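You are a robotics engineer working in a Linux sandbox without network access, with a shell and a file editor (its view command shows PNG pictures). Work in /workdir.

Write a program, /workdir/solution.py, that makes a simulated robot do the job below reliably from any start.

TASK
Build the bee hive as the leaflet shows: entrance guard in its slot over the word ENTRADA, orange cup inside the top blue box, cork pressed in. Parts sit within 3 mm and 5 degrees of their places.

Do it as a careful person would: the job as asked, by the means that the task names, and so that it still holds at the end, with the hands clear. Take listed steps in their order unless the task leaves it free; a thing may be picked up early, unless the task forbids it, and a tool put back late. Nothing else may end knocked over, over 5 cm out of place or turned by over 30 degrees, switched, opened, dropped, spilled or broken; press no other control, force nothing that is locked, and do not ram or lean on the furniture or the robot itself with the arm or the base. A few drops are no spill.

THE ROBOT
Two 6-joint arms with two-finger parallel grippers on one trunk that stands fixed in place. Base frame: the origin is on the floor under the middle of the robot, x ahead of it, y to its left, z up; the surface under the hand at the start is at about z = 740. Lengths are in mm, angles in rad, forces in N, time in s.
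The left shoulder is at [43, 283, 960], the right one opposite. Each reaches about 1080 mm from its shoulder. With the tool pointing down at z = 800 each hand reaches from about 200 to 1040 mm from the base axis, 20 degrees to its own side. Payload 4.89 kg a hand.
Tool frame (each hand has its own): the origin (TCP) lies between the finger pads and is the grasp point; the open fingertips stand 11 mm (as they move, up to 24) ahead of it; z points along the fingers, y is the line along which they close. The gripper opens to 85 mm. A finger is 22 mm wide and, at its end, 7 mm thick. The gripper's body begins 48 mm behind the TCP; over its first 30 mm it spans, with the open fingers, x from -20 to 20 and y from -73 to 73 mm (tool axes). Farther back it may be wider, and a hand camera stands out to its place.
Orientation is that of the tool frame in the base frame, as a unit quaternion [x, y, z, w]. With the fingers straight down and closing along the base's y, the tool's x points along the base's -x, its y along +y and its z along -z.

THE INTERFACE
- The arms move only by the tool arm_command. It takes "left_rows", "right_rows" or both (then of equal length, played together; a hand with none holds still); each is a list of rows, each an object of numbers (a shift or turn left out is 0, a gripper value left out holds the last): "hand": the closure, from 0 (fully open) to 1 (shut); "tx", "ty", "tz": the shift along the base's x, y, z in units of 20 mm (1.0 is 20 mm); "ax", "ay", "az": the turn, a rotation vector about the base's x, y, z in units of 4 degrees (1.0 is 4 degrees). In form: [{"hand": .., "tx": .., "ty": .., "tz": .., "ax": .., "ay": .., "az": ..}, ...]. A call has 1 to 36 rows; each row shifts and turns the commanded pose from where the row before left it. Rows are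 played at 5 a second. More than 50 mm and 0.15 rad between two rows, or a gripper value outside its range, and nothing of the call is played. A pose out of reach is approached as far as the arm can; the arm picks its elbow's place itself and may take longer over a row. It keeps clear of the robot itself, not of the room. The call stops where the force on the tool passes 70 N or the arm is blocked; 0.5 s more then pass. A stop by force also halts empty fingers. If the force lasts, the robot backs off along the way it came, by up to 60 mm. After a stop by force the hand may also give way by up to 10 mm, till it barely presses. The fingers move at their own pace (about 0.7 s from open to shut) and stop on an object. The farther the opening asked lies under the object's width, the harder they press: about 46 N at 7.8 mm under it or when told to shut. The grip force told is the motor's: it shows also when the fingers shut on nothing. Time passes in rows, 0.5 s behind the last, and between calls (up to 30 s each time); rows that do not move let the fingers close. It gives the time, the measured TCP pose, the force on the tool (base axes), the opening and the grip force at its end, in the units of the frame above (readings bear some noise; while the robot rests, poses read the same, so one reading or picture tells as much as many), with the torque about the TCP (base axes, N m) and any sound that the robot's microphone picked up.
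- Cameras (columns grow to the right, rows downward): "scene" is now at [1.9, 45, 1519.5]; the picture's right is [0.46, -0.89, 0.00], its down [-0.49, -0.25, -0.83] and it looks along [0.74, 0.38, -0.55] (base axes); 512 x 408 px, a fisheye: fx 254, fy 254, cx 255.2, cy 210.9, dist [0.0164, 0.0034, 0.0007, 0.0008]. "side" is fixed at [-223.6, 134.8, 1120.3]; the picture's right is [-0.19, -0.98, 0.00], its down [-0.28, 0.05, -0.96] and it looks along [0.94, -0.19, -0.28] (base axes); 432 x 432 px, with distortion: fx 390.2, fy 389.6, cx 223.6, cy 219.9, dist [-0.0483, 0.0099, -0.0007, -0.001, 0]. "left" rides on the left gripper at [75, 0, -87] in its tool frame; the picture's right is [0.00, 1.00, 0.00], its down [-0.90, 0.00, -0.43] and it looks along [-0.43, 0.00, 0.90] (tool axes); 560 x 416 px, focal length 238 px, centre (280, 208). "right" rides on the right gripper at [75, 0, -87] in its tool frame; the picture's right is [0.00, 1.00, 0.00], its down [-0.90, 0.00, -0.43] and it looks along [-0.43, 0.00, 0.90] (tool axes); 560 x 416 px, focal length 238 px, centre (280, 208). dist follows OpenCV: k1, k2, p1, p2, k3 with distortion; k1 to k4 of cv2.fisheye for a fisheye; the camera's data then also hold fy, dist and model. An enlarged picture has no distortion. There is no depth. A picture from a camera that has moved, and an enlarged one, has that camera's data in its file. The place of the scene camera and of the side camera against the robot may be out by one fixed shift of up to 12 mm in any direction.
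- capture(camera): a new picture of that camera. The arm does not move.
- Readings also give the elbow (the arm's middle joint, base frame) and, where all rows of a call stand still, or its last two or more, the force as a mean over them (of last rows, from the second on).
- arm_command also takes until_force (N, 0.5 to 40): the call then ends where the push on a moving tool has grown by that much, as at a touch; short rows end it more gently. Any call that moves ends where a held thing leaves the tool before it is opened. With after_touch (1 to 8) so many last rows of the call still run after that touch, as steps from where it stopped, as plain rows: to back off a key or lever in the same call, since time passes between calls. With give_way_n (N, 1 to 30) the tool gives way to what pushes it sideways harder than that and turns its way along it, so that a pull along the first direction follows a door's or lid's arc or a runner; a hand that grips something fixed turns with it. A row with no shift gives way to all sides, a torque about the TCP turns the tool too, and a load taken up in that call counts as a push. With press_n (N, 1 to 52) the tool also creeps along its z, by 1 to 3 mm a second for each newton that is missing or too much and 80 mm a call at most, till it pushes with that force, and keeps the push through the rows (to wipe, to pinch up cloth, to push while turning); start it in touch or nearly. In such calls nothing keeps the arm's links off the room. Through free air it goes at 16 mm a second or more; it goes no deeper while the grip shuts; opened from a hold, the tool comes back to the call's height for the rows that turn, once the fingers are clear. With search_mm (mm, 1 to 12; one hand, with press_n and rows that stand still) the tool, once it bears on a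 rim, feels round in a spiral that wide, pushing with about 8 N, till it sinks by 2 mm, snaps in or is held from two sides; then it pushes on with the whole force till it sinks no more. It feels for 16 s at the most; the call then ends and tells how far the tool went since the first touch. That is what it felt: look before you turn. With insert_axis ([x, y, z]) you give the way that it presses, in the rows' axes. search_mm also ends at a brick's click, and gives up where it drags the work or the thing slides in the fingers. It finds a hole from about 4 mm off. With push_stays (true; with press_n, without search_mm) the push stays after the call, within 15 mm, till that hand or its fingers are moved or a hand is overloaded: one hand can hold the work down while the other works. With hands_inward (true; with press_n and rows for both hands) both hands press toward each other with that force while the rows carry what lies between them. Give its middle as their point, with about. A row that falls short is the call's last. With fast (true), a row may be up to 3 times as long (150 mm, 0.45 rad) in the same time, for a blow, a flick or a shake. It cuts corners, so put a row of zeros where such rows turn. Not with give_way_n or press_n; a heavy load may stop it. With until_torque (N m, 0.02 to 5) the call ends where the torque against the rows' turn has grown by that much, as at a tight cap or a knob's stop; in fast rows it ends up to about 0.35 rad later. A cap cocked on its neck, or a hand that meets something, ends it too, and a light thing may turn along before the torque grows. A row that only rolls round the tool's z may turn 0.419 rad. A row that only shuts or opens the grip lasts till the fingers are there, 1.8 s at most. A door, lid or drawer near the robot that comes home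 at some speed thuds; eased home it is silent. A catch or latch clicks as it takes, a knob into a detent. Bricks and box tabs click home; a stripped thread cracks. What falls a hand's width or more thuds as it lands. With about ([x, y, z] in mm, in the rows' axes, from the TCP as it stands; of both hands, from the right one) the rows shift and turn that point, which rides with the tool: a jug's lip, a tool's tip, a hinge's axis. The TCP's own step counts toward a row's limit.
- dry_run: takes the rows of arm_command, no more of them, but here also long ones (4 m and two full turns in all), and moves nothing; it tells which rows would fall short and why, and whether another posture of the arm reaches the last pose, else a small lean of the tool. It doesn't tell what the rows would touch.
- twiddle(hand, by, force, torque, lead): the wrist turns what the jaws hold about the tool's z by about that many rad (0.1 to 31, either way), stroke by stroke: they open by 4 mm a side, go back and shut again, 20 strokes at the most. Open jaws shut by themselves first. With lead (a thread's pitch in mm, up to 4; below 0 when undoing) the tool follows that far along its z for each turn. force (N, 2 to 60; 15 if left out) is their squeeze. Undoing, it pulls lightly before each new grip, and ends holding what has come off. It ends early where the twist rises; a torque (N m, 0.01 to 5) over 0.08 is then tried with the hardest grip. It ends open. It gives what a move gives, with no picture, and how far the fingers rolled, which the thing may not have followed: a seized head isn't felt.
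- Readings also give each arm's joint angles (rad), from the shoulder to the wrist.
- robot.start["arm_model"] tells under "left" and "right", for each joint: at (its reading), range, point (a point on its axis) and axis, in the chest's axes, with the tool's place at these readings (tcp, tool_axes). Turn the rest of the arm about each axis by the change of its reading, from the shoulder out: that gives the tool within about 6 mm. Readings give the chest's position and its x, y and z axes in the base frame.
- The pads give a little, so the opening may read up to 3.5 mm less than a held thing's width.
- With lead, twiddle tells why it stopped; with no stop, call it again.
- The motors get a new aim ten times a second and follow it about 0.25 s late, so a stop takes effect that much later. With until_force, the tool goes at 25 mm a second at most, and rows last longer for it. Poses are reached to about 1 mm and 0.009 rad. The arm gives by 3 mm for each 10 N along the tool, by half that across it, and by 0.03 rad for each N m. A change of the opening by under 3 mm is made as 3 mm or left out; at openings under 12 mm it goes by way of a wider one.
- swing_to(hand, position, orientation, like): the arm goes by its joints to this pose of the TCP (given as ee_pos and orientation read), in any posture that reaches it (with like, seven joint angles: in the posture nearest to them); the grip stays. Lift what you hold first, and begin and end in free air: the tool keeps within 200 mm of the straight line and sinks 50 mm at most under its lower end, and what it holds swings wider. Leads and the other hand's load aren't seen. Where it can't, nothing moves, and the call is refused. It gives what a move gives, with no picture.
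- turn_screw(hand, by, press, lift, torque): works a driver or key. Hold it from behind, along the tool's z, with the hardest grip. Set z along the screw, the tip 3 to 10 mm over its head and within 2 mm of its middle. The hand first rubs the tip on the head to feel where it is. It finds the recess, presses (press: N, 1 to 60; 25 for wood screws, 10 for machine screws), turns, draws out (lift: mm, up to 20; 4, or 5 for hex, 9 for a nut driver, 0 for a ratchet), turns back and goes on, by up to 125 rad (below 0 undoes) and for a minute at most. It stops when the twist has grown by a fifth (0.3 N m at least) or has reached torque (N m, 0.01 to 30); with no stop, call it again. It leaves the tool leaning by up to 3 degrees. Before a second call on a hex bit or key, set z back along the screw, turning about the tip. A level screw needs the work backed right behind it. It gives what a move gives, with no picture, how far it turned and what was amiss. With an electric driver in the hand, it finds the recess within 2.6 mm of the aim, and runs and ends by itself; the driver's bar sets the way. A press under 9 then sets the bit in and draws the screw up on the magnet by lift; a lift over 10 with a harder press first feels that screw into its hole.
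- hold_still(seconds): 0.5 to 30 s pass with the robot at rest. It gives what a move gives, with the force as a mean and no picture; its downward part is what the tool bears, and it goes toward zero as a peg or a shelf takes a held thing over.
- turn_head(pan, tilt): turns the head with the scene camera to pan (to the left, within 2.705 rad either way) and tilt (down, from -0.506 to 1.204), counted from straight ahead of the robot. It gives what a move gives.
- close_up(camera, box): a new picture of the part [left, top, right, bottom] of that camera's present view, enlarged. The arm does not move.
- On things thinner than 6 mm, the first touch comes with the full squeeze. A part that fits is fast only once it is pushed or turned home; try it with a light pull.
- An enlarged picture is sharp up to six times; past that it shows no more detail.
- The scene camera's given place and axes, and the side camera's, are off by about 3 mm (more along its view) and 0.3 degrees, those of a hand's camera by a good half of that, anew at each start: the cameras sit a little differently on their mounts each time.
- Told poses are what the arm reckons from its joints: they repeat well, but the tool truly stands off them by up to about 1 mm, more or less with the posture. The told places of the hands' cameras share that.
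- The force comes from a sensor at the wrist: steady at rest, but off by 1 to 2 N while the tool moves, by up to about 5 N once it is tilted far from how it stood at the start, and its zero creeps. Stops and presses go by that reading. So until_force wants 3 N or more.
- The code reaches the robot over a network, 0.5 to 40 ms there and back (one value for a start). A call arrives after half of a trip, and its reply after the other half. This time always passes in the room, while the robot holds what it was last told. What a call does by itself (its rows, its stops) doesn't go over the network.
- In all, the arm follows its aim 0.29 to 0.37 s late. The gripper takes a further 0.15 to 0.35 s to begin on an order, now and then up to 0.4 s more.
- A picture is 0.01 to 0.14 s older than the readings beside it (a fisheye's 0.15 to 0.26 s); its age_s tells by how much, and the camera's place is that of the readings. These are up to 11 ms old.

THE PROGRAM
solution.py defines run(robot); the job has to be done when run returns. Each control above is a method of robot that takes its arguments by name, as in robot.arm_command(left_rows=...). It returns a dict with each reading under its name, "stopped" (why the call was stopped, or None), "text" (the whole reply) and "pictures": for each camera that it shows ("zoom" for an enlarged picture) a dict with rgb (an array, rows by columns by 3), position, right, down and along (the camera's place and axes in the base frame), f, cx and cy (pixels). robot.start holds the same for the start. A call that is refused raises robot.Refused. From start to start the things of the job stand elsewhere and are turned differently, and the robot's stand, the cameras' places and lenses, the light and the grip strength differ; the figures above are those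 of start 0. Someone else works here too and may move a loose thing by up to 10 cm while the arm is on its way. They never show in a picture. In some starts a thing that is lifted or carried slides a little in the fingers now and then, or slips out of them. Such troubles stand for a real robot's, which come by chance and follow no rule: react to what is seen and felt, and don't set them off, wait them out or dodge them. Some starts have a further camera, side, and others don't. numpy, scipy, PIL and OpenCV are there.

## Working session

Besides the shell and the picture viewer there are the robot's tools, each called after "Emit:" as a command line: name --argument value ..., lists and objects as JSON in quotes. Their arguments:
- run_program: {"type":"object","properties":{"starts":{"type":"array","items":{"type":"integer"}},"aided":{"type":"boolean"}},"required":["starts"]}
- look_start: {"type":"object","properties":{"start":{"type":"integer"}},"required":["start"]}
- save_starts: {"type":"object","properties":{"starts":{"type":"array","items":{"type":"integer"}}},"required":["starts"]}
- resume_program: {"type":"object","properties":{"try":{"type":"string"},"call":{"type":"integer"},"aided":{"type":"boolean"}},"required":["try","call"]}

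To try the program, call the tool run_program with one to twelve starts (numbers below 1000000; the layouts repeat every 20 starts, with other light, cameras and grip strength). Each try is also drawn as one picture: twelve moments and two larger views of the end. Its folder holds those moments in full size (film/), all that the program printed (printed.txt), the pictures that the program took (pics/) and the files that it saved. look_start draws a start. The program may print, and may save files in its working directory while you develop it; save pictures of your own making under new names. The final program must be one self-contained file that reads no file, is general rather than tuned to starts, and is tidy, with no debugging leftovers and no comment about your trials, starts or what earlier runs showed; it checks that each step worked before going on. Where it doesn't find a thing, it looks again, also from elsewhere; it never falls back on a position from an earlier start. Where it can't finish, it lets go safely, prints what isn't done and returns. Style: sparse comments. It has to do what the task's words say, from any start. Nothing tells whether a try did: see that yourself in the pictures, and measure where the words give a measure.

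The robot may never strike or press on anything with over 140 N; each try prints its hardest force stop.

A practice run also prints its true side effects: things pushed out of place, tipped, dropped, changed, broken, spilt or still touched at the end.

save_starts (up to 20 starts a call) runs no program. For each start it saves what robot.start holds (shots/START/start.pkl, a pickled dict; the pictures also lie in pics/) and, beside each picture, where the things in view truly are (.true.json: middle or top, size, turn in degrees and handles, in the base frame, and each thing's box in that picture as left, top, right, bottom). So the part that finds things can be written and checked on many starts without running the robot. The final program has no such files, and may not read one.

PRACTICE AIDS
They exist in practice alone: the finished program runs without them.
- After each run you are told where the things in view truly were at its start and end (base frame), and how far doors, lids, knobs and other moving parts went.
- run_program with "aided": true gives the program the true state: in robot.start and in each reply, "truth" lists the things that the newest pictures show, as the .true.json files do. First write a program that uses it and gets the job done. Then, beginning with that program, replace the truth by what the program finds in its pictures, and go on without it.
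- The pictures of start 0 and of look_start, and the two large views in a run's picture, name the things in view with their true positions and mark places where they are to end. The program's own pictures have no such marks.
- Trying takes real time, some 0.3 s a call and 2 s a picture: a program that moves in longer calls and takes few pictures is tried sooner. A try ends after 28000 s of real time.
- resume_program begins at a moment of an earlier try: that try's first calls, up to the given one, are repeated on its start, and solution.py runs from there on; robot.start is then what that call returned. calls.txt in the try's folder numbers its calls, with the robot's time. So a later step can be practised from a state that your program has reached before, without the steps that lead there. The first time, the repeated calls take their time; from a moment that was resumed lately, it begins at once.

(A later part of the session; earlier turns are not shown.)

```bash
cd /workdir && cat src/80_job.py
```

```text
# ---------------------------------------------------------------- the job

EASY, TRIES = 3.5, 8
HELD_SLACK = np.array([5, 0.6, 5, 1.5, 6, 1.5])
SAG_AND_SLIDE = {YELLOW: (6, 14), GREEN: (6, 14), BLUE: (6, 14), LID: (32, 5)}
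NUDGES = ((0, 0), (0, 0.9), (1.1, 0), (-1.1, 0), (0, -1.1), (0, 1.9),
          (1.6, 1.6), (-1.6, 1.6), (-1.6, -1.6), (1.6, -1.6))


class Step:
    """A part, the thing that takes it, its place there, and how far over that place it is last measured."""

    def __init__(self, thing, parent, place, over, most_drop=0.0):
        self.thing, self.parent, self.place = thing, parent, frame(place)
        self.over, self.most_drop, self.tries, self.put_aside = over, most_drop, 0, False


def misfit(shape, pose, goal):
    """How far a part is from a place, in mm and in degrees, whichever of its twins is nearest."""
    distance = np.linalg.norm(carry(pose, shape.middle) - carry(goal, shape.middle))
    if shape.round:
        return distance, angle_between(pose[:3, 2], goal[:3, 2])
    return distance, min(difference(pose, goal @ twin)[1] for twin in shape.twins)


class Job:
    def __init__(self, robot):
        self.robot, self.readings = robot, dict(robot.start, snapped=False)
        self.hands = [Hand(robot, self.readings, name) for name in HANDS]
        self.mishaps = (Trouble, robot.Refused, ValueError, cv2.error)
        self.world, self.current, self.doubtful = World(), None, []
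        self.base, self.axis_for, self.brown = self.world.one(BASE), {}, {}
        yellow, green, lid = (self.world.one(shape) for shape in (YELLOW, GREEN, LID))
        blue, top_blue = self.world.all(BLUE)
        self.steps = [Step(yellow, self.base, (0, 0, 24), 13),
                      Step(self.world.one(GUARD), yellow, (0, -64.6, 12), 46, 18),
                      Step(green, yellow, (0, 0.6, 45), 14),
                      Step(blue, green, (0, 0, 45), 13),
                      Step(top_blue, blue, (0, 0, 35), 13),
                      Step(self.world.one(CUP), top_blue, (0, 0, 5), 13),
                      Step(lid, top_blue, (0, 0, 35), 13),
                      Step(self.world.one(CORK), lid, (0, 0, 13), 15)]

    # ------------------------------------------------------------ moving

    def planner(self, without=None, extra=()):
        return Planner(self.world, [*self.world.placed(without), *self.doubtful, *extra])

    def travel(self, hand, goal, extra=()):
        for other in self.hands:
            if other is not hand and goal is not hand.park:
                self.park(other)
        legs = self.planner(hand.load, extra).route(hand, goal)
        if legs is None:
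            raise Trouble("no free path")
        if not all(hand.follow(leg) for leg in legs):
            raise Trouble("stopped on the way")
        if difference(hand.pose, goal)[0] > 6:
            raise Trouble("the hand fell short")

    def reach(self, hand, goal, opening):
        """Goes to a pose and an opening, with the fingers no wider than that on the way."""
        if opening < hand.opening:
            hand.set_opening(opening)
        self.travel(hand, goal)
        if opening > hand.opening + 1:
            hand.set_opening(opening)

    def bring(self, hand, goal, parent, grasp):
        """Carries a load over the hive: only with a firm hold, and so high that it stays clear if it sags."""
        sag, most_slide = SAG_AND_SLIDE.get(hand.load.shape, (0, None))
        taller = [(parent.shape, shifted(parent.pose, sag * Z))]
        way = self.planner(hand.load, taller).delivery(hand, shifted(goal, sag * Z))
        self.travel(hand, way[0], taller)
        for pose in way[1:]:
            if sag and pose is way[1]:
                self.measure_held(hand)
                if (hand.hold @ grasp.pose)[2, 3] > most_slide:
                    raise Trouble("it has slid too far in the fingers")
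            if not hand.follow([pose]):
                raise Trouble("stopped on the way")
        if sag:
            self.measure_held(hand)

    def park(self, hand):
        if difference(hand.pose, hand.park)[0] > 10:
            self.travel(hand, hand.park)

    def visit(self, vantages):
        """Goes to the first of some vantages that a path leads to."""
        for hand, pose in vantages[:8]:
            if self.planner(hand.load).route(hand, pose) is not None:
                self.travel(hand, pose)
                return hand
        raise Trouble("no place to look from")

    # ------------------------------------------------------------ seeing

    def balanced(self, camera, view):
        if camera not in self.brown:
            self.brown[camera] = view.table_colour(self.world.centre)
        return view.balance(self.brown[camera])

    def look(self, hand, point=None, radius=None):
        return self.balanced(hand.name, hand.look(point, radius))

    def head_views(self, pans, tilt):
        views = []
        for pan in pans:
            self.readings.update(self.robot.turn_head(pan=pan, tilt=tilt))
            picture = self.robot.close_up(camera="scene", box=[166, 121, 346, 301])["pictures"]["zoom"]
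            correction = frame(camera_pose(picture)[:3, :3].T @ self.world.head_error)
            views.append(self.balanced("scene", View(picture, correction)))
        return views

    def survey(self, things):
        for hand in self.hands:
            self.park(hand)
        views = []
        for pans, tilt in (((0, 0.42, -0.42), 0.78), ((0.2, 0.75, -0.2, -0.75), 0.9)):
            views += self.head_views(pans, tilt)
            for thing in things:
                if thing.pose is None:
                    self.world.find(thing, views)
            if all(thing.pose is not None for thing in things):
                break
        return views

    def sightings(self, view, thing, span, guess=None):
        """Fits of a loose thing in a picture, round its place or round a guess, the best first."""
        shape, others, level = thing.shape, self.world.solids(thing), self.world.level
        fits = [best_reading(view, refine(view, shape, pose, others, self.world.slack(shape, pose), reach), others)
                for pose, reach in ([(thing.pose, 12)] if guess is None else [(thing.pose, 4), (guess, 4)])]
        distance, angle = misfit(shape, fits[0].pose, thing.pose)
        fits[0].expected = not thing.lost and distance < 3 and angle < 8
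        if guess is not None or not fits[0].certain:
            middle = carry(thing.pose if guess is None else guess, shape.middle)
            fits += search(view, shape, others, level, middle, span)
            if thing.fallen and not any(fit.certain for fit in fits):
                fits += search(view, shape, others, level, middle, span, fallen=True)
        for fit in fits if shape.small else ():
            fit.possible &= is_borne(shape, fit.pose, others, level, 8)
        fits.sort(key=lambda f: -f.merit)
        trace("spot", shape.name, fits[0], thing.pose, view=view)  #D
        return fits

    def accept(self, view, thing, fit):
        thing.front_seen = fit.rails > 5 or (thing.front_seen and difference(thing.pose, fit.pose)[1] < 30)
        pose = self.world.levelled(thing.shape, fit.pose)
        slack = self.world.slack(thing.shape, pose)
        thing.pose = refine(view, thing.shape, pose, self.world.solids(thing), slack, 2 if pose is fit.pose else 5).pose
        if thing.shape.small:
            self.world.posts = [post for post in self.world.posts if difference(post[1], thing.pose)[0] > 50]

    def examine(self, hand, thing, span):
        """Finds a thing in a wide picture; a small one is then told for certain in an enlarged one."""
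        wide, tried = self.look(hand), []
        if thing.fallen:
            self.review(wide, thing)
        for fit in self.sightings(wide, thing, span):
            view, middle = wide, carry(fit.pose, thing.shape.middle)
            if thing.shape.small:
                if len(tried) > 2 or not wide.in_frame(middle) or any(math.dist(middle, spot) < 20 for spot in tried):
                    continue
                tried.append(middle)
                view = self.look(hand, middle, 65)
                fit = self.sightings(view, thing, 0, fit.pose)[0]
            if fit.sure:
                self.accept(view, thing, fit)
                thing.lost = False
                self.review(wide, thing)
                return True
        thing.lost = True
        return False

    def review(self, view, *without):
        """Keeps up with the other loose things that a picture shows."""
        for thing in self.world.things:
            if thing.placed or thing.shape in (BASE, LEAFLET) or thing in without or thing.pose is None:
                continue
            in_sight = view.edges(thing.shape, thing.pose, self.world.solids(thing))[4]
            if in_sight > 0.8 and view.scale(thing.middle) > 0.65:
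                fit = self.sightings(view, thing, 120)[0]
                moved_off = np.linalg.norm(carry(fit.pose, thing.shape.middle) - thing.middle) > 10
                if fit.certain and (moved_off or not thing.shape.small):
                    self.accept(view, thing, fit)
                    thing.lost = thing.shape.small

    def measure_fixed(self, hand, view, thing, reach):
        """Takes a better measure of a part of the hive; one that is plainly not there has to be set again."""
        slack = np.array([4, 4, 1.5, 0.15, 0.15, 3])
        fit = refine(view, thing.shape, thing.pose, self.world.solids(thing), slack, reach)
        trace("fixed", thing.shape.name, fit, thing.pose, view=view)  #D
        if fit.sure or fit.crisp:
            thing.pose, thing.seen_by = fit.pose, hand
        elif fit.in_sight > 0.45 and fit.edge < 0.55:
            thing.placed, thing.lost, thing.fallen = False, True, True
            raise Trouble(f"the {thing.shape.name} is not where it was")

    def measure_parent(self, step, plan):
        """Measures what takes a part with the hand that will bring it, held much as it will be then."""
        hand, parent = plan.hand, step.parent
        turns = [plan.goal @ plan.grasp.pose @ turn(X, a) @ turn(Y, b)
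                 for a, b in itertools.product((0, -18, 18), repeat=2)]
        others = self.world.placed(parent, hand.load)
        vantages = self.planner(hand.load).vantages([hand], parent, others, turns, (0.6, 0.9))
        if vantages:
            self.visit(vantages)
            self.measure_fixed(hand, self.look(hand, parent.middle, 115), parent, 8)

    def measure_base(self, hand, yaw, distance, first):
        """Fits the base in a picture taken with the hand so turned and so far off; gives both."""
        placed = self.world.placed(self.base)
        others, ahead = Solids(placed), heading(self.base.middle - hand.arm.root)
        turns = [turn(Z, ahead + yaw + more) @ turn(Y, -tilt) @ turn(X, side) @ DOWN
                 for more in (0, -15, 15) for tilt, side in ((0, 0), (15, 0), (0, 15), (0, -15))]
        self.visit(self.planner().vantages([hand], self.base, placed, turns, (distance,)))
        view = self.look(hand) if first else self.look(hand, self.base.middle, 125)
        fit = Fit(view, BASE, upright(self.base.pose), others)
        if first:
            fit = match_near(view, BASE, np.r_[self.base.pose[:2, 3], self.world.level], others, 40, rise=3) or fit
        fit = refine(view, BASE, fit.pose, others, np.array([5, 5, 5, 0.05, 0.05, 2]), 6)
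        trace("calibrate", hand.name, fit, self.base.pose, view=view)  #D
        return view, fit

    def calibrate(self, hand):
        """Finds how a hand's camera sits on its mount, from several views of the base."""
        seen = []
        for yaw, distance in ((0, 1.8), (0, 0.8), (-75, 0.8), (75, 0.8)):
            with contextlib.suppress(Trouble):
                view, fit = self.measure_base(hand, yaw, distance, not seen)
                if fit.sure:
                    seen.append((view.pose, inverse(view.pose) @ fit.pose))
                    self.world.move_base(fit.pose)
        if not seen:
            return

        def unpack(v):
            return frame(v[:3], spin(v[3:6])), frame(v[6:9]) @ turn(Z, v[9])

        def residuals(v):
            correction, base = unpack(v)
            errors = [inverse(base) @ camera @ correction @ found for camera, found in seen]
            return np.concatenate([np.r_[e[:3, 3] / 0.35, turn_vector(e[:3, :3]) / (0.01, 0.01, 0.003)] for e in errors]
                                  + [v[:3] / (1.5, 1.5, 2.5), v[3:6] / 0.003, [(v[8] - self.world.level) / 0.5]])

        guess = np.r_[np.zeros(6), self.base.pose[:3, 3], heading(self.base.pose[:3, 0])]
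        answer = least_squares(residuals, guess)
        hand.correction, base = unpack(answer.x)
        trace("camera", hand.name, answer.x[:3], np.degrees(answer.x[3:6]), answer.x[6:], "cost", answer.cost)  #D
        self.world.move_base(base)
        self.base.seen_by, self.axis_for[hand] = hand, base[:3, 3]

    def seek(self, thing):
        """Looks for a thing that is not where it was thought to be, and keeps clear of that place meanwhile."""
        last = thing.pose
        self.doubtful = [] if last is None else [(thing.shape, last)]
        try:
            thing.lost = not self.look_for(thing)
        finally:
            self.doubtful = []
            if thing.lost:
                thing.pose = last
        if thing.lost:
            raise Trouble("it is nowhere to be seen")

    def look_for(self, thing):
        """Looks nearby, then from the head, then all over the table."""
        if thing.pose is not None and self.look_round(thing, 3):
            return True
        thing.not_at, thing.lost = [], True
        for _ in range(3):
            thing.pose = None
            self.survey([thing])
            if thing.pose is not None:
                thing.not_at.append(thing.pose[:3, 3])
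                if self.look_round(thing, 2):
                    return True
            thing.fallen = True
        for across, along in itertools.product((0, 230, -230, 430, -430), (-110, 110)):
            thing.pose = frame(carry(self.base.pose, (across, along, 0)))
            if self.look_round(thing, 1):
                return True
        return False

    def look_round(self, thing, count):
        distance = 210 / (60 + 0.8 * thing.shape.radius)
        vantages = self.planner(thing).vantages(self.hands, thing, self.world.placed(thing), distances=(distance,))
        for _ in range(count):
            try:
                hand = self.visit(vantages)
            except Trouble:
                return False
            if self.examine(hand, thing, 200) and (thing.front_seen or thing.shape is not YELLOW):
                return True
            vantages = [(h, pose) for h, pose in vantages if angle_between(pose[:3, 0], hand.pose[:3, 0]) > 70]
        return False

    def measure_held(self, hand):
        """Measures how the load sits in the fingers; gives the picture."""
        thing, shape = hand.load, hand.load.shape
< truncated lines 304-472 >
...    if arrived or difference(hand.pose, way[-1])[0] < 2:
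            view = self.look(hand, thing.middle, max(45, 1.2 * shape.radius))
            fit = refine(view, shape, expected, self.world.solids(thing), self.world.slack(shape, expected), 4)
            trace("between", thing.shape.name, fit, thing.pose, view=view)  #D
            confirmed = (fit.good or fit.crisp) and misfit(shape, fit.pose, expected)[0] < 5
            if confirmed or trusting:
                thing.pose = fit.pose if confirmed else expected
                hand.set_opening(grasp.squeeze)
                trace("grip", hand.opening, hand.readings[hand.name + "_grip_force"], hand.force)  #D
                if grasp.entry is not grasp.pose:
                    self.prise(hand, thing, grasp)
                    return True
                if hand.grips(grasp.width):
                    hand.load, hand.width = thing, grasp.width
                    hand.hold = inverse(view.tool) @ thing.pose
                    hand.hold[1, 3] -= (hand.hold @ grasp.pose)[1, 3]
                    thing.placed = thing.fallen = False
                    if shape is CORK:
                        self.readings["snapped"] = False
                    if not hand.rise(20, 5):
                        raise Trouble("it did not come up")
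                    self.measure_held(hand)
                    return True
                hand.set_opening(grasp.opening)
        hand.follow([pose for pose in way[-2::-1] if pose[2, 3] > hand.pose[2, 3]], 12)
        return False

    def prise(self, hand, thing, grasp):
        """Lifts a part that is pinched aslant, so that it swings square into the fingers."""
        top = shifted(hand.pose, 80 * Z)
        for _ in range(3):
            hand.follow([top], 4)
        trace("prise", hand.opening, hand.pose[:3, 3] - top[:3, 3], hand.force)  #D
        hand.load, hand.width, hand.hold = thing, grasp.width, inverse(grasp.pose)
        self.measure_held(hand)

    def lower(self, hand, seat, force=6.0):
        """Feels down towards a pose; gives how high over it the hand was stopped."""
        hand.follow([shifted(seat, -4 * Z)], 1.3, until_force=force)
        trace("lower", hand.pose[:3, 3] - seat[:3, 3], hand.force, hand.readings[hand.name + "_wrist_torque"])  #D
        return hand.pose[2, 3] - seat[2, 3]

    def release(self, hand, opening, pose):
        thing, planner = hand.load, self.planner(hand.load)
        hand.let_go(opening)
        thing.pose = pose
        hand.follow(planner.way_out(hand, thing.shape, pose, hand.pose, opening)
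                    or [planner.over(thing.shape, pose, hand.pose, opening)], 8)

    def put_down(self, hand, goal, opening):
        self.travel(hand, shifted(goal, (LOOSE_HEIGHT + 10) * Z) @ inverse(hand.hold))
        self.review(self.look(hand), hand.load)
        self.measure_held(hand)
        seat = goal @ inverse(hand.hold)
        if not hand.follow([shifted(seat, 7 * Z)], 4, until_force=4) or self.lower(hand, seat, 3) > 5:
            hand.rise(LOOSE_HEIGHT)
            raise Trouble("something is in the way on the table")
        hand.load.fallen = hand.load.lost = not hand.load.shape.small and goal[2, 2] < 0.9
        self.release(hand, opening, goal)

    def insert(self, hand, step, plan):
        """Carries the load over its place, measures both, and feels it in."""
        thing = step.thing
        twin = inverse(self.goal(step)) @ plan.goal
        twin = min(thing.shape.twins, key=lambda t: difference(t, twin)[1])

        def seat(nudge=(0, 0)):
            return self.goal(step) @ frame((*nudge, 0)) @ twin @ inverse(hand.hold)

        rim = step.parent.shape.height - step.place[2, 3]
        self.bring(hand, shifted(seat(), max(step.over + 16, rim + 12) * Z), step.parent, plan.grasp)
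        for nudge in NUDGES:
            for _ in range(4):
                if not hand.follow([shifted(seat(nudge), step.over * Z)], 3, until_force=8):
                    hand.rise(8, 3)
                hold = hand.hold
                view = self.measure_held(hand)
                if thing.shape.small:
                    self.measure_fixed(hand, view, step.parent, 2)
                distance, angle = misfit(thing.shape, hand.hold, hold)
                if distance < 1 and angle < 1.5:
                    break
            if thing.shape is GUARD:
                seated = self.slide_guard(hand, step, seat(nudge), plan.grasp)
            else:
                hand.follow([shifted(seat(nudge), (step.over - 2) * Z)], 2)
                height = self.lower(hand, seat(nudge))
                if height < -3.2:
                    hand.rise(step.over + rim, 3)
                    raise Trouble("nothing is felt under it")
                seated = self.push_cork_in(hand, seat(nudge), height) if thing.shape is CORK else height < 2.0
            if seated:
                if thing.shape not in (GUARD, CORK):
                    self.centre(hand, step)
                self.release(hand, plan.grasp.opening, self.goal(step) @ twin)
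                return
            hand.follow([shifted(hand.pose, (seat()[2, 3] + step.over - hand.pose[2, 3]) * Z)], 3)
        raise Trouble("it does not go in")

    def centre(self, hand, step):
        """Uses the play of a seated part to bring it towards the hive's axis."""
        place = self.goal(step)[:3, 3]
        aim = place + np.clip(self.axis_for.get(hand, place) - place, -1.0, 1.0)
        for _ in range(3):
            miss = (aim - (hand.pose @ hand.hold)[:3, 3]) * [1, 1, 0]
            trace("centre", miss, aim - place, hand.force)  #D
            if np.linalg.norm(miss) < 0.35:
                break
            hand.follow([shifted(hand.pose, miss)])

    def slide_guard(self, hand, step, seat, grasp):
        """Brings the guard's lower edge to the wall and slides it down the wall into the rails."""
        goal = self.goal(step)
        tipped = goal @ turn(X, 2) @ inverse(goal) @ seat
        strain, drop = self.planner(step.thing).release(hand, tipped, grasp, step.most_drop + 2)
        if strain == np.inf:
            raise Trouble("the fingers hold it too low")
        corners = (0, -2, step.over - 2), (0, -2, 31), (0, 0.8, 29.5), (0, 0.8, drop)
        way = [shifted(tipped, goal[:3, :3] @ corner) for corner in corners]
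        if hand.follow(way[:3], 2, until_force=6):
            hand.follow(way[3:], 1.3, until_force=5)
        trace("guard", drop, hand.pose[:3, 3] - way[3][:3, 3], hand.force)  #D
        return hand.pose[2, 3] - seat[2, 3] < min(drop + 3, 21)

    def push_cork_in(self, hand, seat, height):
        if height > 9.3:
            return False
        hand.command([{"tz": 0.0}] * 12, press_n=25, insert_axis=[0, 0, -1])
        trace("cork", hand.pose[:3, 3] - seat[:3, 3], hand.force, "heard" in hand.readings["text"])  #D
        return hand.pose[2, 3] - seat[2, 3] < 7

    def press(self, step):
        """Pushes a part home from above with the shut fingertips."""
        thing = step.thing
        forces = (20, 36, 46, 52) if thing.shape is CORK else (12,)
        top, planner = carry(thing.pose, thing.shape.height * Z), self.planner(thing)
        poses = [(hand, frame(top) @ turn(Z, yaw) @ turn(Y, -tilt) @ DOWN @ frame(-Z * fingertip(0)))
                 for hand in self.hands for yaw in range(0, 360, 15) for tilt in (0, 6, 12)]
        hand, pose = min(poses, key=lambda p: planner.strain(p[0], shifted(p[1], 4 * Z), 0) + lean(p[1]) / 6
                         + difference(p[0].pose, p[1])[0] / 300 + difference(p[0].pose, p[1])[1] / 200)
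        self.reach(hand, shifted(pose, 28 * Z), 0)
        hand.follow([shifted(pose, 8 * Z)], 4, until_force=6)
        self.lower(hand, pose, 4)
        for push in forces:
            if not self.readings["snapped"]:
                hand.command([{"tz": 0.0}] * 10, press_n=push, push_stays=True)
        hand.command([{"tz": 0.0}] * 8, press_n=4)
        trace("press", hand.pose[:3, 3] - pose[:3, 3], hand.force, "heard" in hand.readings["text"])  #D
        hand.follow([shifted(pose, 35 * Z)], 5)
        hand.set_opening(60)
        return hand

    def check(self, hand, step):
        """Looks whether a part sits in its place, and again from other sides if it seems not to."""
        thing, shape, small = step.thing, step.thing.shape, step.thing.shape.small
        others, expected, thing.lost = self.world.solids(thing), thing.pose, True
        slack = np.array([1.2, 1.2, 4, 2, 2, 3] if small else [3, 3, 4, 2, 2, 3])
        vantages = self.planner().vantages([hand], thing, self.world.placed(thing), distances=(0.9, 1.3))
        for count in range(3):
            if count or hand.preview(hand.pose).edges(shape, expected, others)[4] < 0.6:
                self.visit(vantages)
            view = self.look(hand, thing.middle, max(70, 1.3 * shape.radius))
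            fit = refine(view, shape, expected, others, slack, 6)
            if small:
                self.measure_fixed(hand, view, step.parent, 4)
            trace("check", shape.name, fit, self.goal(step), view=view, axes=self.goal(step)[:3, :3])  #D
            if fit.sure or fit.crisp:
                thing.pose, thing.seen_by, thing.lost = fit.pose, hand, False
                distance, angle = misfit(shape, fit.pose, self.goal(step))
                thing.placed = distance < 2.3 and angle < (4 if small else 1.5)
            if thing.placed:
                thing.pose = upright(fit.pose)
                break
            vantages = [(h, pose) for h, pose in vantages if angle_between(pose[:3, 0], hand.pose[:3, 0]) > 40]
        thing.fallen = not thing.placed
        if thing.placed and shape is CORK and not self.readings["snapped"]:
            thing.placed = False
            raise Trouble("it has not snapped home")

    # ------------------------------------------------------------ the whole

    def is_seated(self, step):
        """Whether a part is down in its place, though perhaps not quite home."""
        thing = step.thing
        if thing.pose is None or thing.lost or not (step.parent.placed or step.parent is self.base):
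            return False
        off = carry(inverse(self.goal(step)), thing.middle) - thing.shape.middle
        angle = misfit(thing.shape, thing.pose, self.goal(step))[1]
        if thing.shape in (GUARD, CORK):
            return math.hypot(*off[:2]) < 5 and off[2] < (20 if thing.shape is GUARD else 8) and angle < 12
        return np.linalg.norm(off) < 2.3 and angle < (4 if thing.shape.small else 1.5)

    def move_part(self, step):
        """Takes a step's part and sets it in its place, or on a better spot of the table."""
        thing = step.thing
        if thing.pose is None or thing.lost:
            self.seek(thing)
        if self.is_seated(step) and (thing.shape is not GUARD or step.tries % 3):
            hand = self.press(step) if thing.shape in (GUARD, CORK) else step.parent.seen_by
        else:
            plan = self.pick(step)
            if plan is None:
                return
            if plan.later is not None:
                self.put_down(plan.hand, plan.goal, plan.grasp.opening)
                return
            self.insert(plan.hand, step, plan)
            hand = self.press(step) if thing.shape is CORK and not self.readings["snapped"] else plan.hand
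        self.check(hand, step)

    def recover(self):
        """Frees the hands after trouble."""
        for hand in self.hands:
            thing = hand.load
            if thing and hand.grips(hand.width):
                try:
                    self.lay_aside(hand)
                except self.mishaps:
                    hand.follow([shifted(hand.pose, Z * (self.world.level - hand.pose[2, 3]))], 4, until_force=4)
            if hand.load:
                pose = hand.pose @ hand.hold
                fall = self.world.solids(thing).sink(carry(pose, thing.shape.points), self.world.level).min()
                self.release(hand, hand.width + 15, shifted(pose, -fall * Z))
                thing.lost = thing.fallen = True

    def lay_aside(self, hand):
        thing, opening = hand.load, hand.width + 15
        planner = self.planner(thing)
        goals = [frame(spot) @ turn(Z, yaw) @ rest @ twin for spot in self.free_spots(thing, hand)
                 for yaw in range(0, 360, 30) for rest in thing.shape.rests for twin in thing.shape.twins]
        strains = [planner.strain(hand, goal @ inverse(hand.hold), opening) for goal in goals]
        if min(strains, default=np.inf) == np.inf:
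            raise Trouble("no place to lay it")
        self.put_down(hand, goals[np.argmin(strains)], opening)

    def attempt(self, step):
        try:
            self.move_part(step)
        except self.mishaps as trouble:
            print(f"{step.thing.shape.name}: {trouble}")
            trace("TROUBLE", step.thing.shape.name, trouble)  #D
            self.recover()

    def prepare(self):
        """Finds everything from the head, and makes sure of the base with the hand cameras."""
        for hand in self.hands:
            hand.follow([hand.park])
        while self.base.seen_by is None:
            self.base.pose = None
            views = self.survey(self.world.things)
            if self.base.pose is None or len(self.base.not_at) == 3:
                raise Trouble("the base is nowhere to be seen")
            self.base.not_at.append(self.base.pose[:3, 3])
            self.world.map_table(views)
            for hand in self.hands:
                self.calibrate(hand)
        for thing in self.world.things:
            thing.lost = thing.shape.small

    def look_ahead(self):
        """Fetches small parts out of corners that the growing hive would shut off."""
        for step in self.steps[self.steps.index(self.current) + 1:]:
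            thing = step.thing
            if thing.shape.small and not thing.placed and thing.vetted is not thing.pose:
                self.attempt(step)
                thing.vetted = thing.pose

    def build(self):
        self.prepare()
        while self.to_do():
            step = self.current = self.to_do()[0]
            if step.tries == TRIES:
                raise Trouble(f"the {step.thing.shape.name} could not be put in its place")
            step.tries += 1
            self.look_ahead()
            self.attempt(step)
            if step.thing.placed:
                print(f"{step.thing.shape.name}: in its place")

    def to_do(self):
        return [step for step in self.steps if not step.thing.placed]

    def withdraw(self):
        self.recover()
        for hand in self.hands:
            try:
                self.park(hand)
            except self.mishaps:
                hand.rise(60)


def run(robot):
    job = Job(robot)
    try:
        job.build()
    except job.mishaps as trouble:
        print("Stopped:", trouble)
    finally:
        job.withdraw()
    if job.to_do():
        print("Not done:", ", ".join(step.thing.shape.name for step in job.to_do()))
```

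```bash
cd /workdir && sed -n 300,476p src/80_job.py
```

```text
    def measure_held(self, hand):
        """Measures how the load sits in the fingers; gives the picture."""
        thing, shape = hand.load, hand.load.shape
        if not hand.grips(hand.width):
            raise Trouble("it has left the fingers")
        view = self.look(hand, carry(hand.pose @ hand.hold, shape.middle), max(60, 1.2 * shape.radius))
        others, axes = self.world.solids(thing), view.tool[:3, :3]
        fit = refine(view, shape, thing.pose, others, HELD_SLACK, 4, axes)
        if not fit.crisp:
            pivot = frame(Z * (fingertip(hand.width) - 7))
            tilts = [pivot @ turn(Y, swing) @ turn(X, sag) @ inverse(pivot)
                     for swing in (-30, -15, 0, 15, 30) for sag in ((0,) if shape.small else (0, -8, 8))]
            starts = [view.tool @ frame((x, 0, z)) @ tilt @ hand.hold
                      for x in (-6, 0, 6) for z in (0, 6, 12) for tilt in tilts]
            fits = [refine(view, shape, start, others, HELD_SLACK, 7, axes) for start in starts]
            fit = max([fit] + fits, key=lambda f: f.evidence + 3 * (f is fit))
        trace("held", shape.name, fit, thing.pose, view=view, axes=axes)  #D
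        if fit.edge < 0.6:
            raise Trouble("it cannot be made out in the fingers")
        thing.pose, hand.hold = fit.pose, inverse(view.tool) @ fit.pose
        return view

    # ------------------------------------------------------------ choosing

    def ideal(self, step):
        """A part's place if everything under it sat exactly in the middle."""
        below = next((s for s in self.steps if s.thing is step.parent), None)
        place = frame(step.place[:3, 3] * [1, step.thing.shape is GUARD, 1])
        return (self.ideal(below) if below else self.base.pose) @ place

    def goal(self, step):
        if not step.parent.placed and step.parent is not self.base:
            return self.ideal(step)
        parent = min((step.parent.pose @ twin for twin in step.parent.shape.twins),
                     key=lambda pose: difference(pose, self.base.pose)[1])
        return parent @ step.place

    def plan_step(self, step, planner):
        goals = [self.goal(step) @ twin for twin in step.thing.shape.twins]
        return planner.transfer(self.hands, step.thing, goals, step.most_drop)

    def planner_at(self, step):
        """A planner for the room as it will be when a step's turn comes."""
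        before = [s for s in self.steps[:self.steps.index(step)] if not s.thing.placed]
        return Planner(self.world, self.world.placed(step.thing, *[s.thing for s in before])
                       + [(s.thing.shape, self.ideal(s)) for s in before])

    def free_spots(self, thing, hand):
        """Places on the table with room round them and in easy reach, the best first."""
        ground, radius = self.world.ground, thing.shape.radius
        room = self.world.solids(thing).gaps(balls(ground + 10 * Z, radius), 80)
        hive = np.linalg.norm(ground - self.base.pose[:3, 3], axis=1)
        inland = np.array([self.world.inland(point) for point in ground])
        reach = np.linalg.norm((ground - hand.arm.root)[:, :2], axis=1)
        cost = -room / 25 + np.abs(reach - 600) / 150 + np.maximum(0, 220 - hive) / 40 + np.maximum(0, hive - 350) / 100
        cost += np.maximum(0, 130 - inland) / 50 + np.linalg.norm(ground - thing.middle, axis=1) / 600
        spots = []
        for k in np.argsort(cost):
            if room[k] > 12 and hive[k] < 520 and all(np.linalg.norm(ground[k] - spot) > 75 for spot in spots):
                spots.append(ground[k])
        return spots[:12]

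    def plan_staging(self, step, rest):
        """A move to a free spot of the table, and a way of resting there, from which the step is easier."""
        thing, shape, start = step.thing, step.thing.shape, step.thing.pose
        now, then, plans = self.planner(thing), self.planner_at(step), []

        def poses(spot, rest):
            yaws = [0] if shape.round and rest is shape.rests[0] else range(0, 360, 30)
            return [frame(spot) @ turn(Z, yaw) @ rest for yaw in yaws]

        def later_cost(spot):
            direct = self.plan_step(step, then)
            cost = direct.cost if direct else np.inf
            if cost > EASY and rest is not shape.rests[0]:
                again = now.transfer(self.hands, thing, poses(spot, shape.rests[0]))
                cost = min(cost, again.cost + 1 if again else np.inf)
            return cost

        holds = now.holds(self.hands, thing)
        for count, spot in enumerate(self.free_spots(thing, min(holds, key=lambda h: h[0])[1]) if holds else ()):
            for staged in poses(spot, rest):
                plan = now.transfer(self.hands, thing, [staged @ twin for twin in shape.twins])
                if plan:
                    thing.pose = staged
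                    plan.later, thing.pose = later_cost(spot), start
                    plans.append(plan)
            if any(plan.total < 3.5 + 1.5 * count for plan in plans) or (count > 5 and not plans):
                break
        return min((plan for plan in plans if plan.later < np.inf), key=lambda plan: plan.total, default=None)

    def choose(self, step):
        """The plan for a step's part: straight to its place, or first to a better spot."""
        shape = step.thing.shape
        plan = self.plan_step(step, self.planner_at(step))
        if plan and plan.cost < EASY and not (shape.round and lean(plan.goal @ plan.grasp.pose) > 20):
            return plan
        for rest in shape.rests + shape.sides:
            staging = self.plan_staging(step, rest)
            if staging and (plan is None or staging.later < plan.cost - 1):
                return staging
            if plan:
                break
        return plan

    # ------------------------------------------------------------ handling

    def pick(self, step, aside=False):
        thing, measured_by = step.thing, None
        for count in range(5):
            if thing.pose is None or thing.lost or (thing.shape is YELLOW and not thing.front_seen):
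                self.seek(thing)
            plan = self.plan_staging(step, thing.shape.rests[0]) if aside else self.choose(step)
            trace("plan", thing.shape.name, plan, thing.pose)  #D
            if plan is None:
                self.make_room(thing)
                continue
            if plan.later is None and step is not self.current:
                return None
            hand, grasp, expected = plan.hand, plan.grasp, thing.pose
            on_hive = thing.fallen and np.linalg.norm((thing.middle - self.base.middle)[:2]) < 70 + thing.shape.radius
            if plan.later is None and measured_by is not hand and (thing.shape.small or not on_hive):
                self.measure_parent(step, plan)
                measured_by = hand
            self.reach(hand, plan.start, grasp.opening)
            if not self.examine(hand, thing, 150):
                continue
            distance, angle = difference(thing.pose, expected)
            way = self.planner(thing).way_in(hand, thing, grasp)
            if distance < 15 and angle < 10 and way and self.take(hand, thing, grasp, way, trusting=count > 2):
                if plan.later is None and measured_by is not hand:
                    self.measure_parent(step, plan)
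                return plan
        if thing.shape.small and not thing.lost and not self.is_seated(step):
            self.drag(thing)
        raise Trouble("it could not be taken")

    def make_room(self, thing):
        """For a part that the fingers cannot get round: moves a loose neighbour away, or draws it into the open."""
        thing.lost, own = True, Solids([(thing.shape, thing.pose)])
        for step in self.to_do():
            other = step.thing
            if (other is not thing and other.pose is not None and not step.put_aside
                    and own.room_for(other.shape, other.pose) < 25
                    and (other.shape.small or np.abs(carry(inverse(other.pose), thing.middle)[:2]).max() > OUTER)):
                step.put_aside = True
                plan = self.pick(step, aside=True)
                self.put_down(plan.hand, plan.goal, plan.grasp.opening)
                return
        self.drag(thing)

    def drag(self, thing):
        found = self.planner(thing).drag(self.hands, thing) if thing.shape.small else None
        if found is None:
            raise Trouble("no way to take it")
        hand, pose, shift = found
        trace("drag", thing.shape.name, hand.name, lean(pose), shift)  #D
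        over = self.planner(thing).over(thing.shape, thing.pose, pose, 0)
        self.reach(hand, over, 0)
        if hand.follow([shifted(pose, 8 * Z)], 4, until_force=5):
            self.lower(hand, shifted(pose, -3 * Z), 3)
        hand.follow([hand.pose] * 4 + [shifted(hand.pose, shift)], 3, press_n=8, insert_axis=[0, 0, -1])
        trace("dragged", hand.pose[:3, 3] - pose[:3, 3], hand.force)  #D
        hand.rise(over[2, 3] - hand.pose[2, 3], 6)
        thing.pose, thing.fallen = shifted(thing.pose, shift), True
        self.reach(hand, hand.park, 60)

    def take(self, hand, thing, grasp, way, trusting):
        """From over a part: feels down, checks that it is still there, grips and lifts it."""
        shape, expected = thing.shape, thing.pose
        arrived = hand.follow(way[:1], 10) and hand.follow(way[1:], 4, until_force=5)
        if arrived or difference(hand.pose, way[-1])[0] < 2:
            view = self.look(hand, thing.middle, max(45, 1.2 * shape.radius))
            fit = refine(view, shape, expected, self.world.solids(thing), self.world.slack(shape, expected), 4)
            trace("between", thing.shape.name, fit, thing.pose, view=view)  #D
            confirmed = (fit.good or fit.crisp) and misfit(shape, fit.pose, expected)[0] < 5
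```

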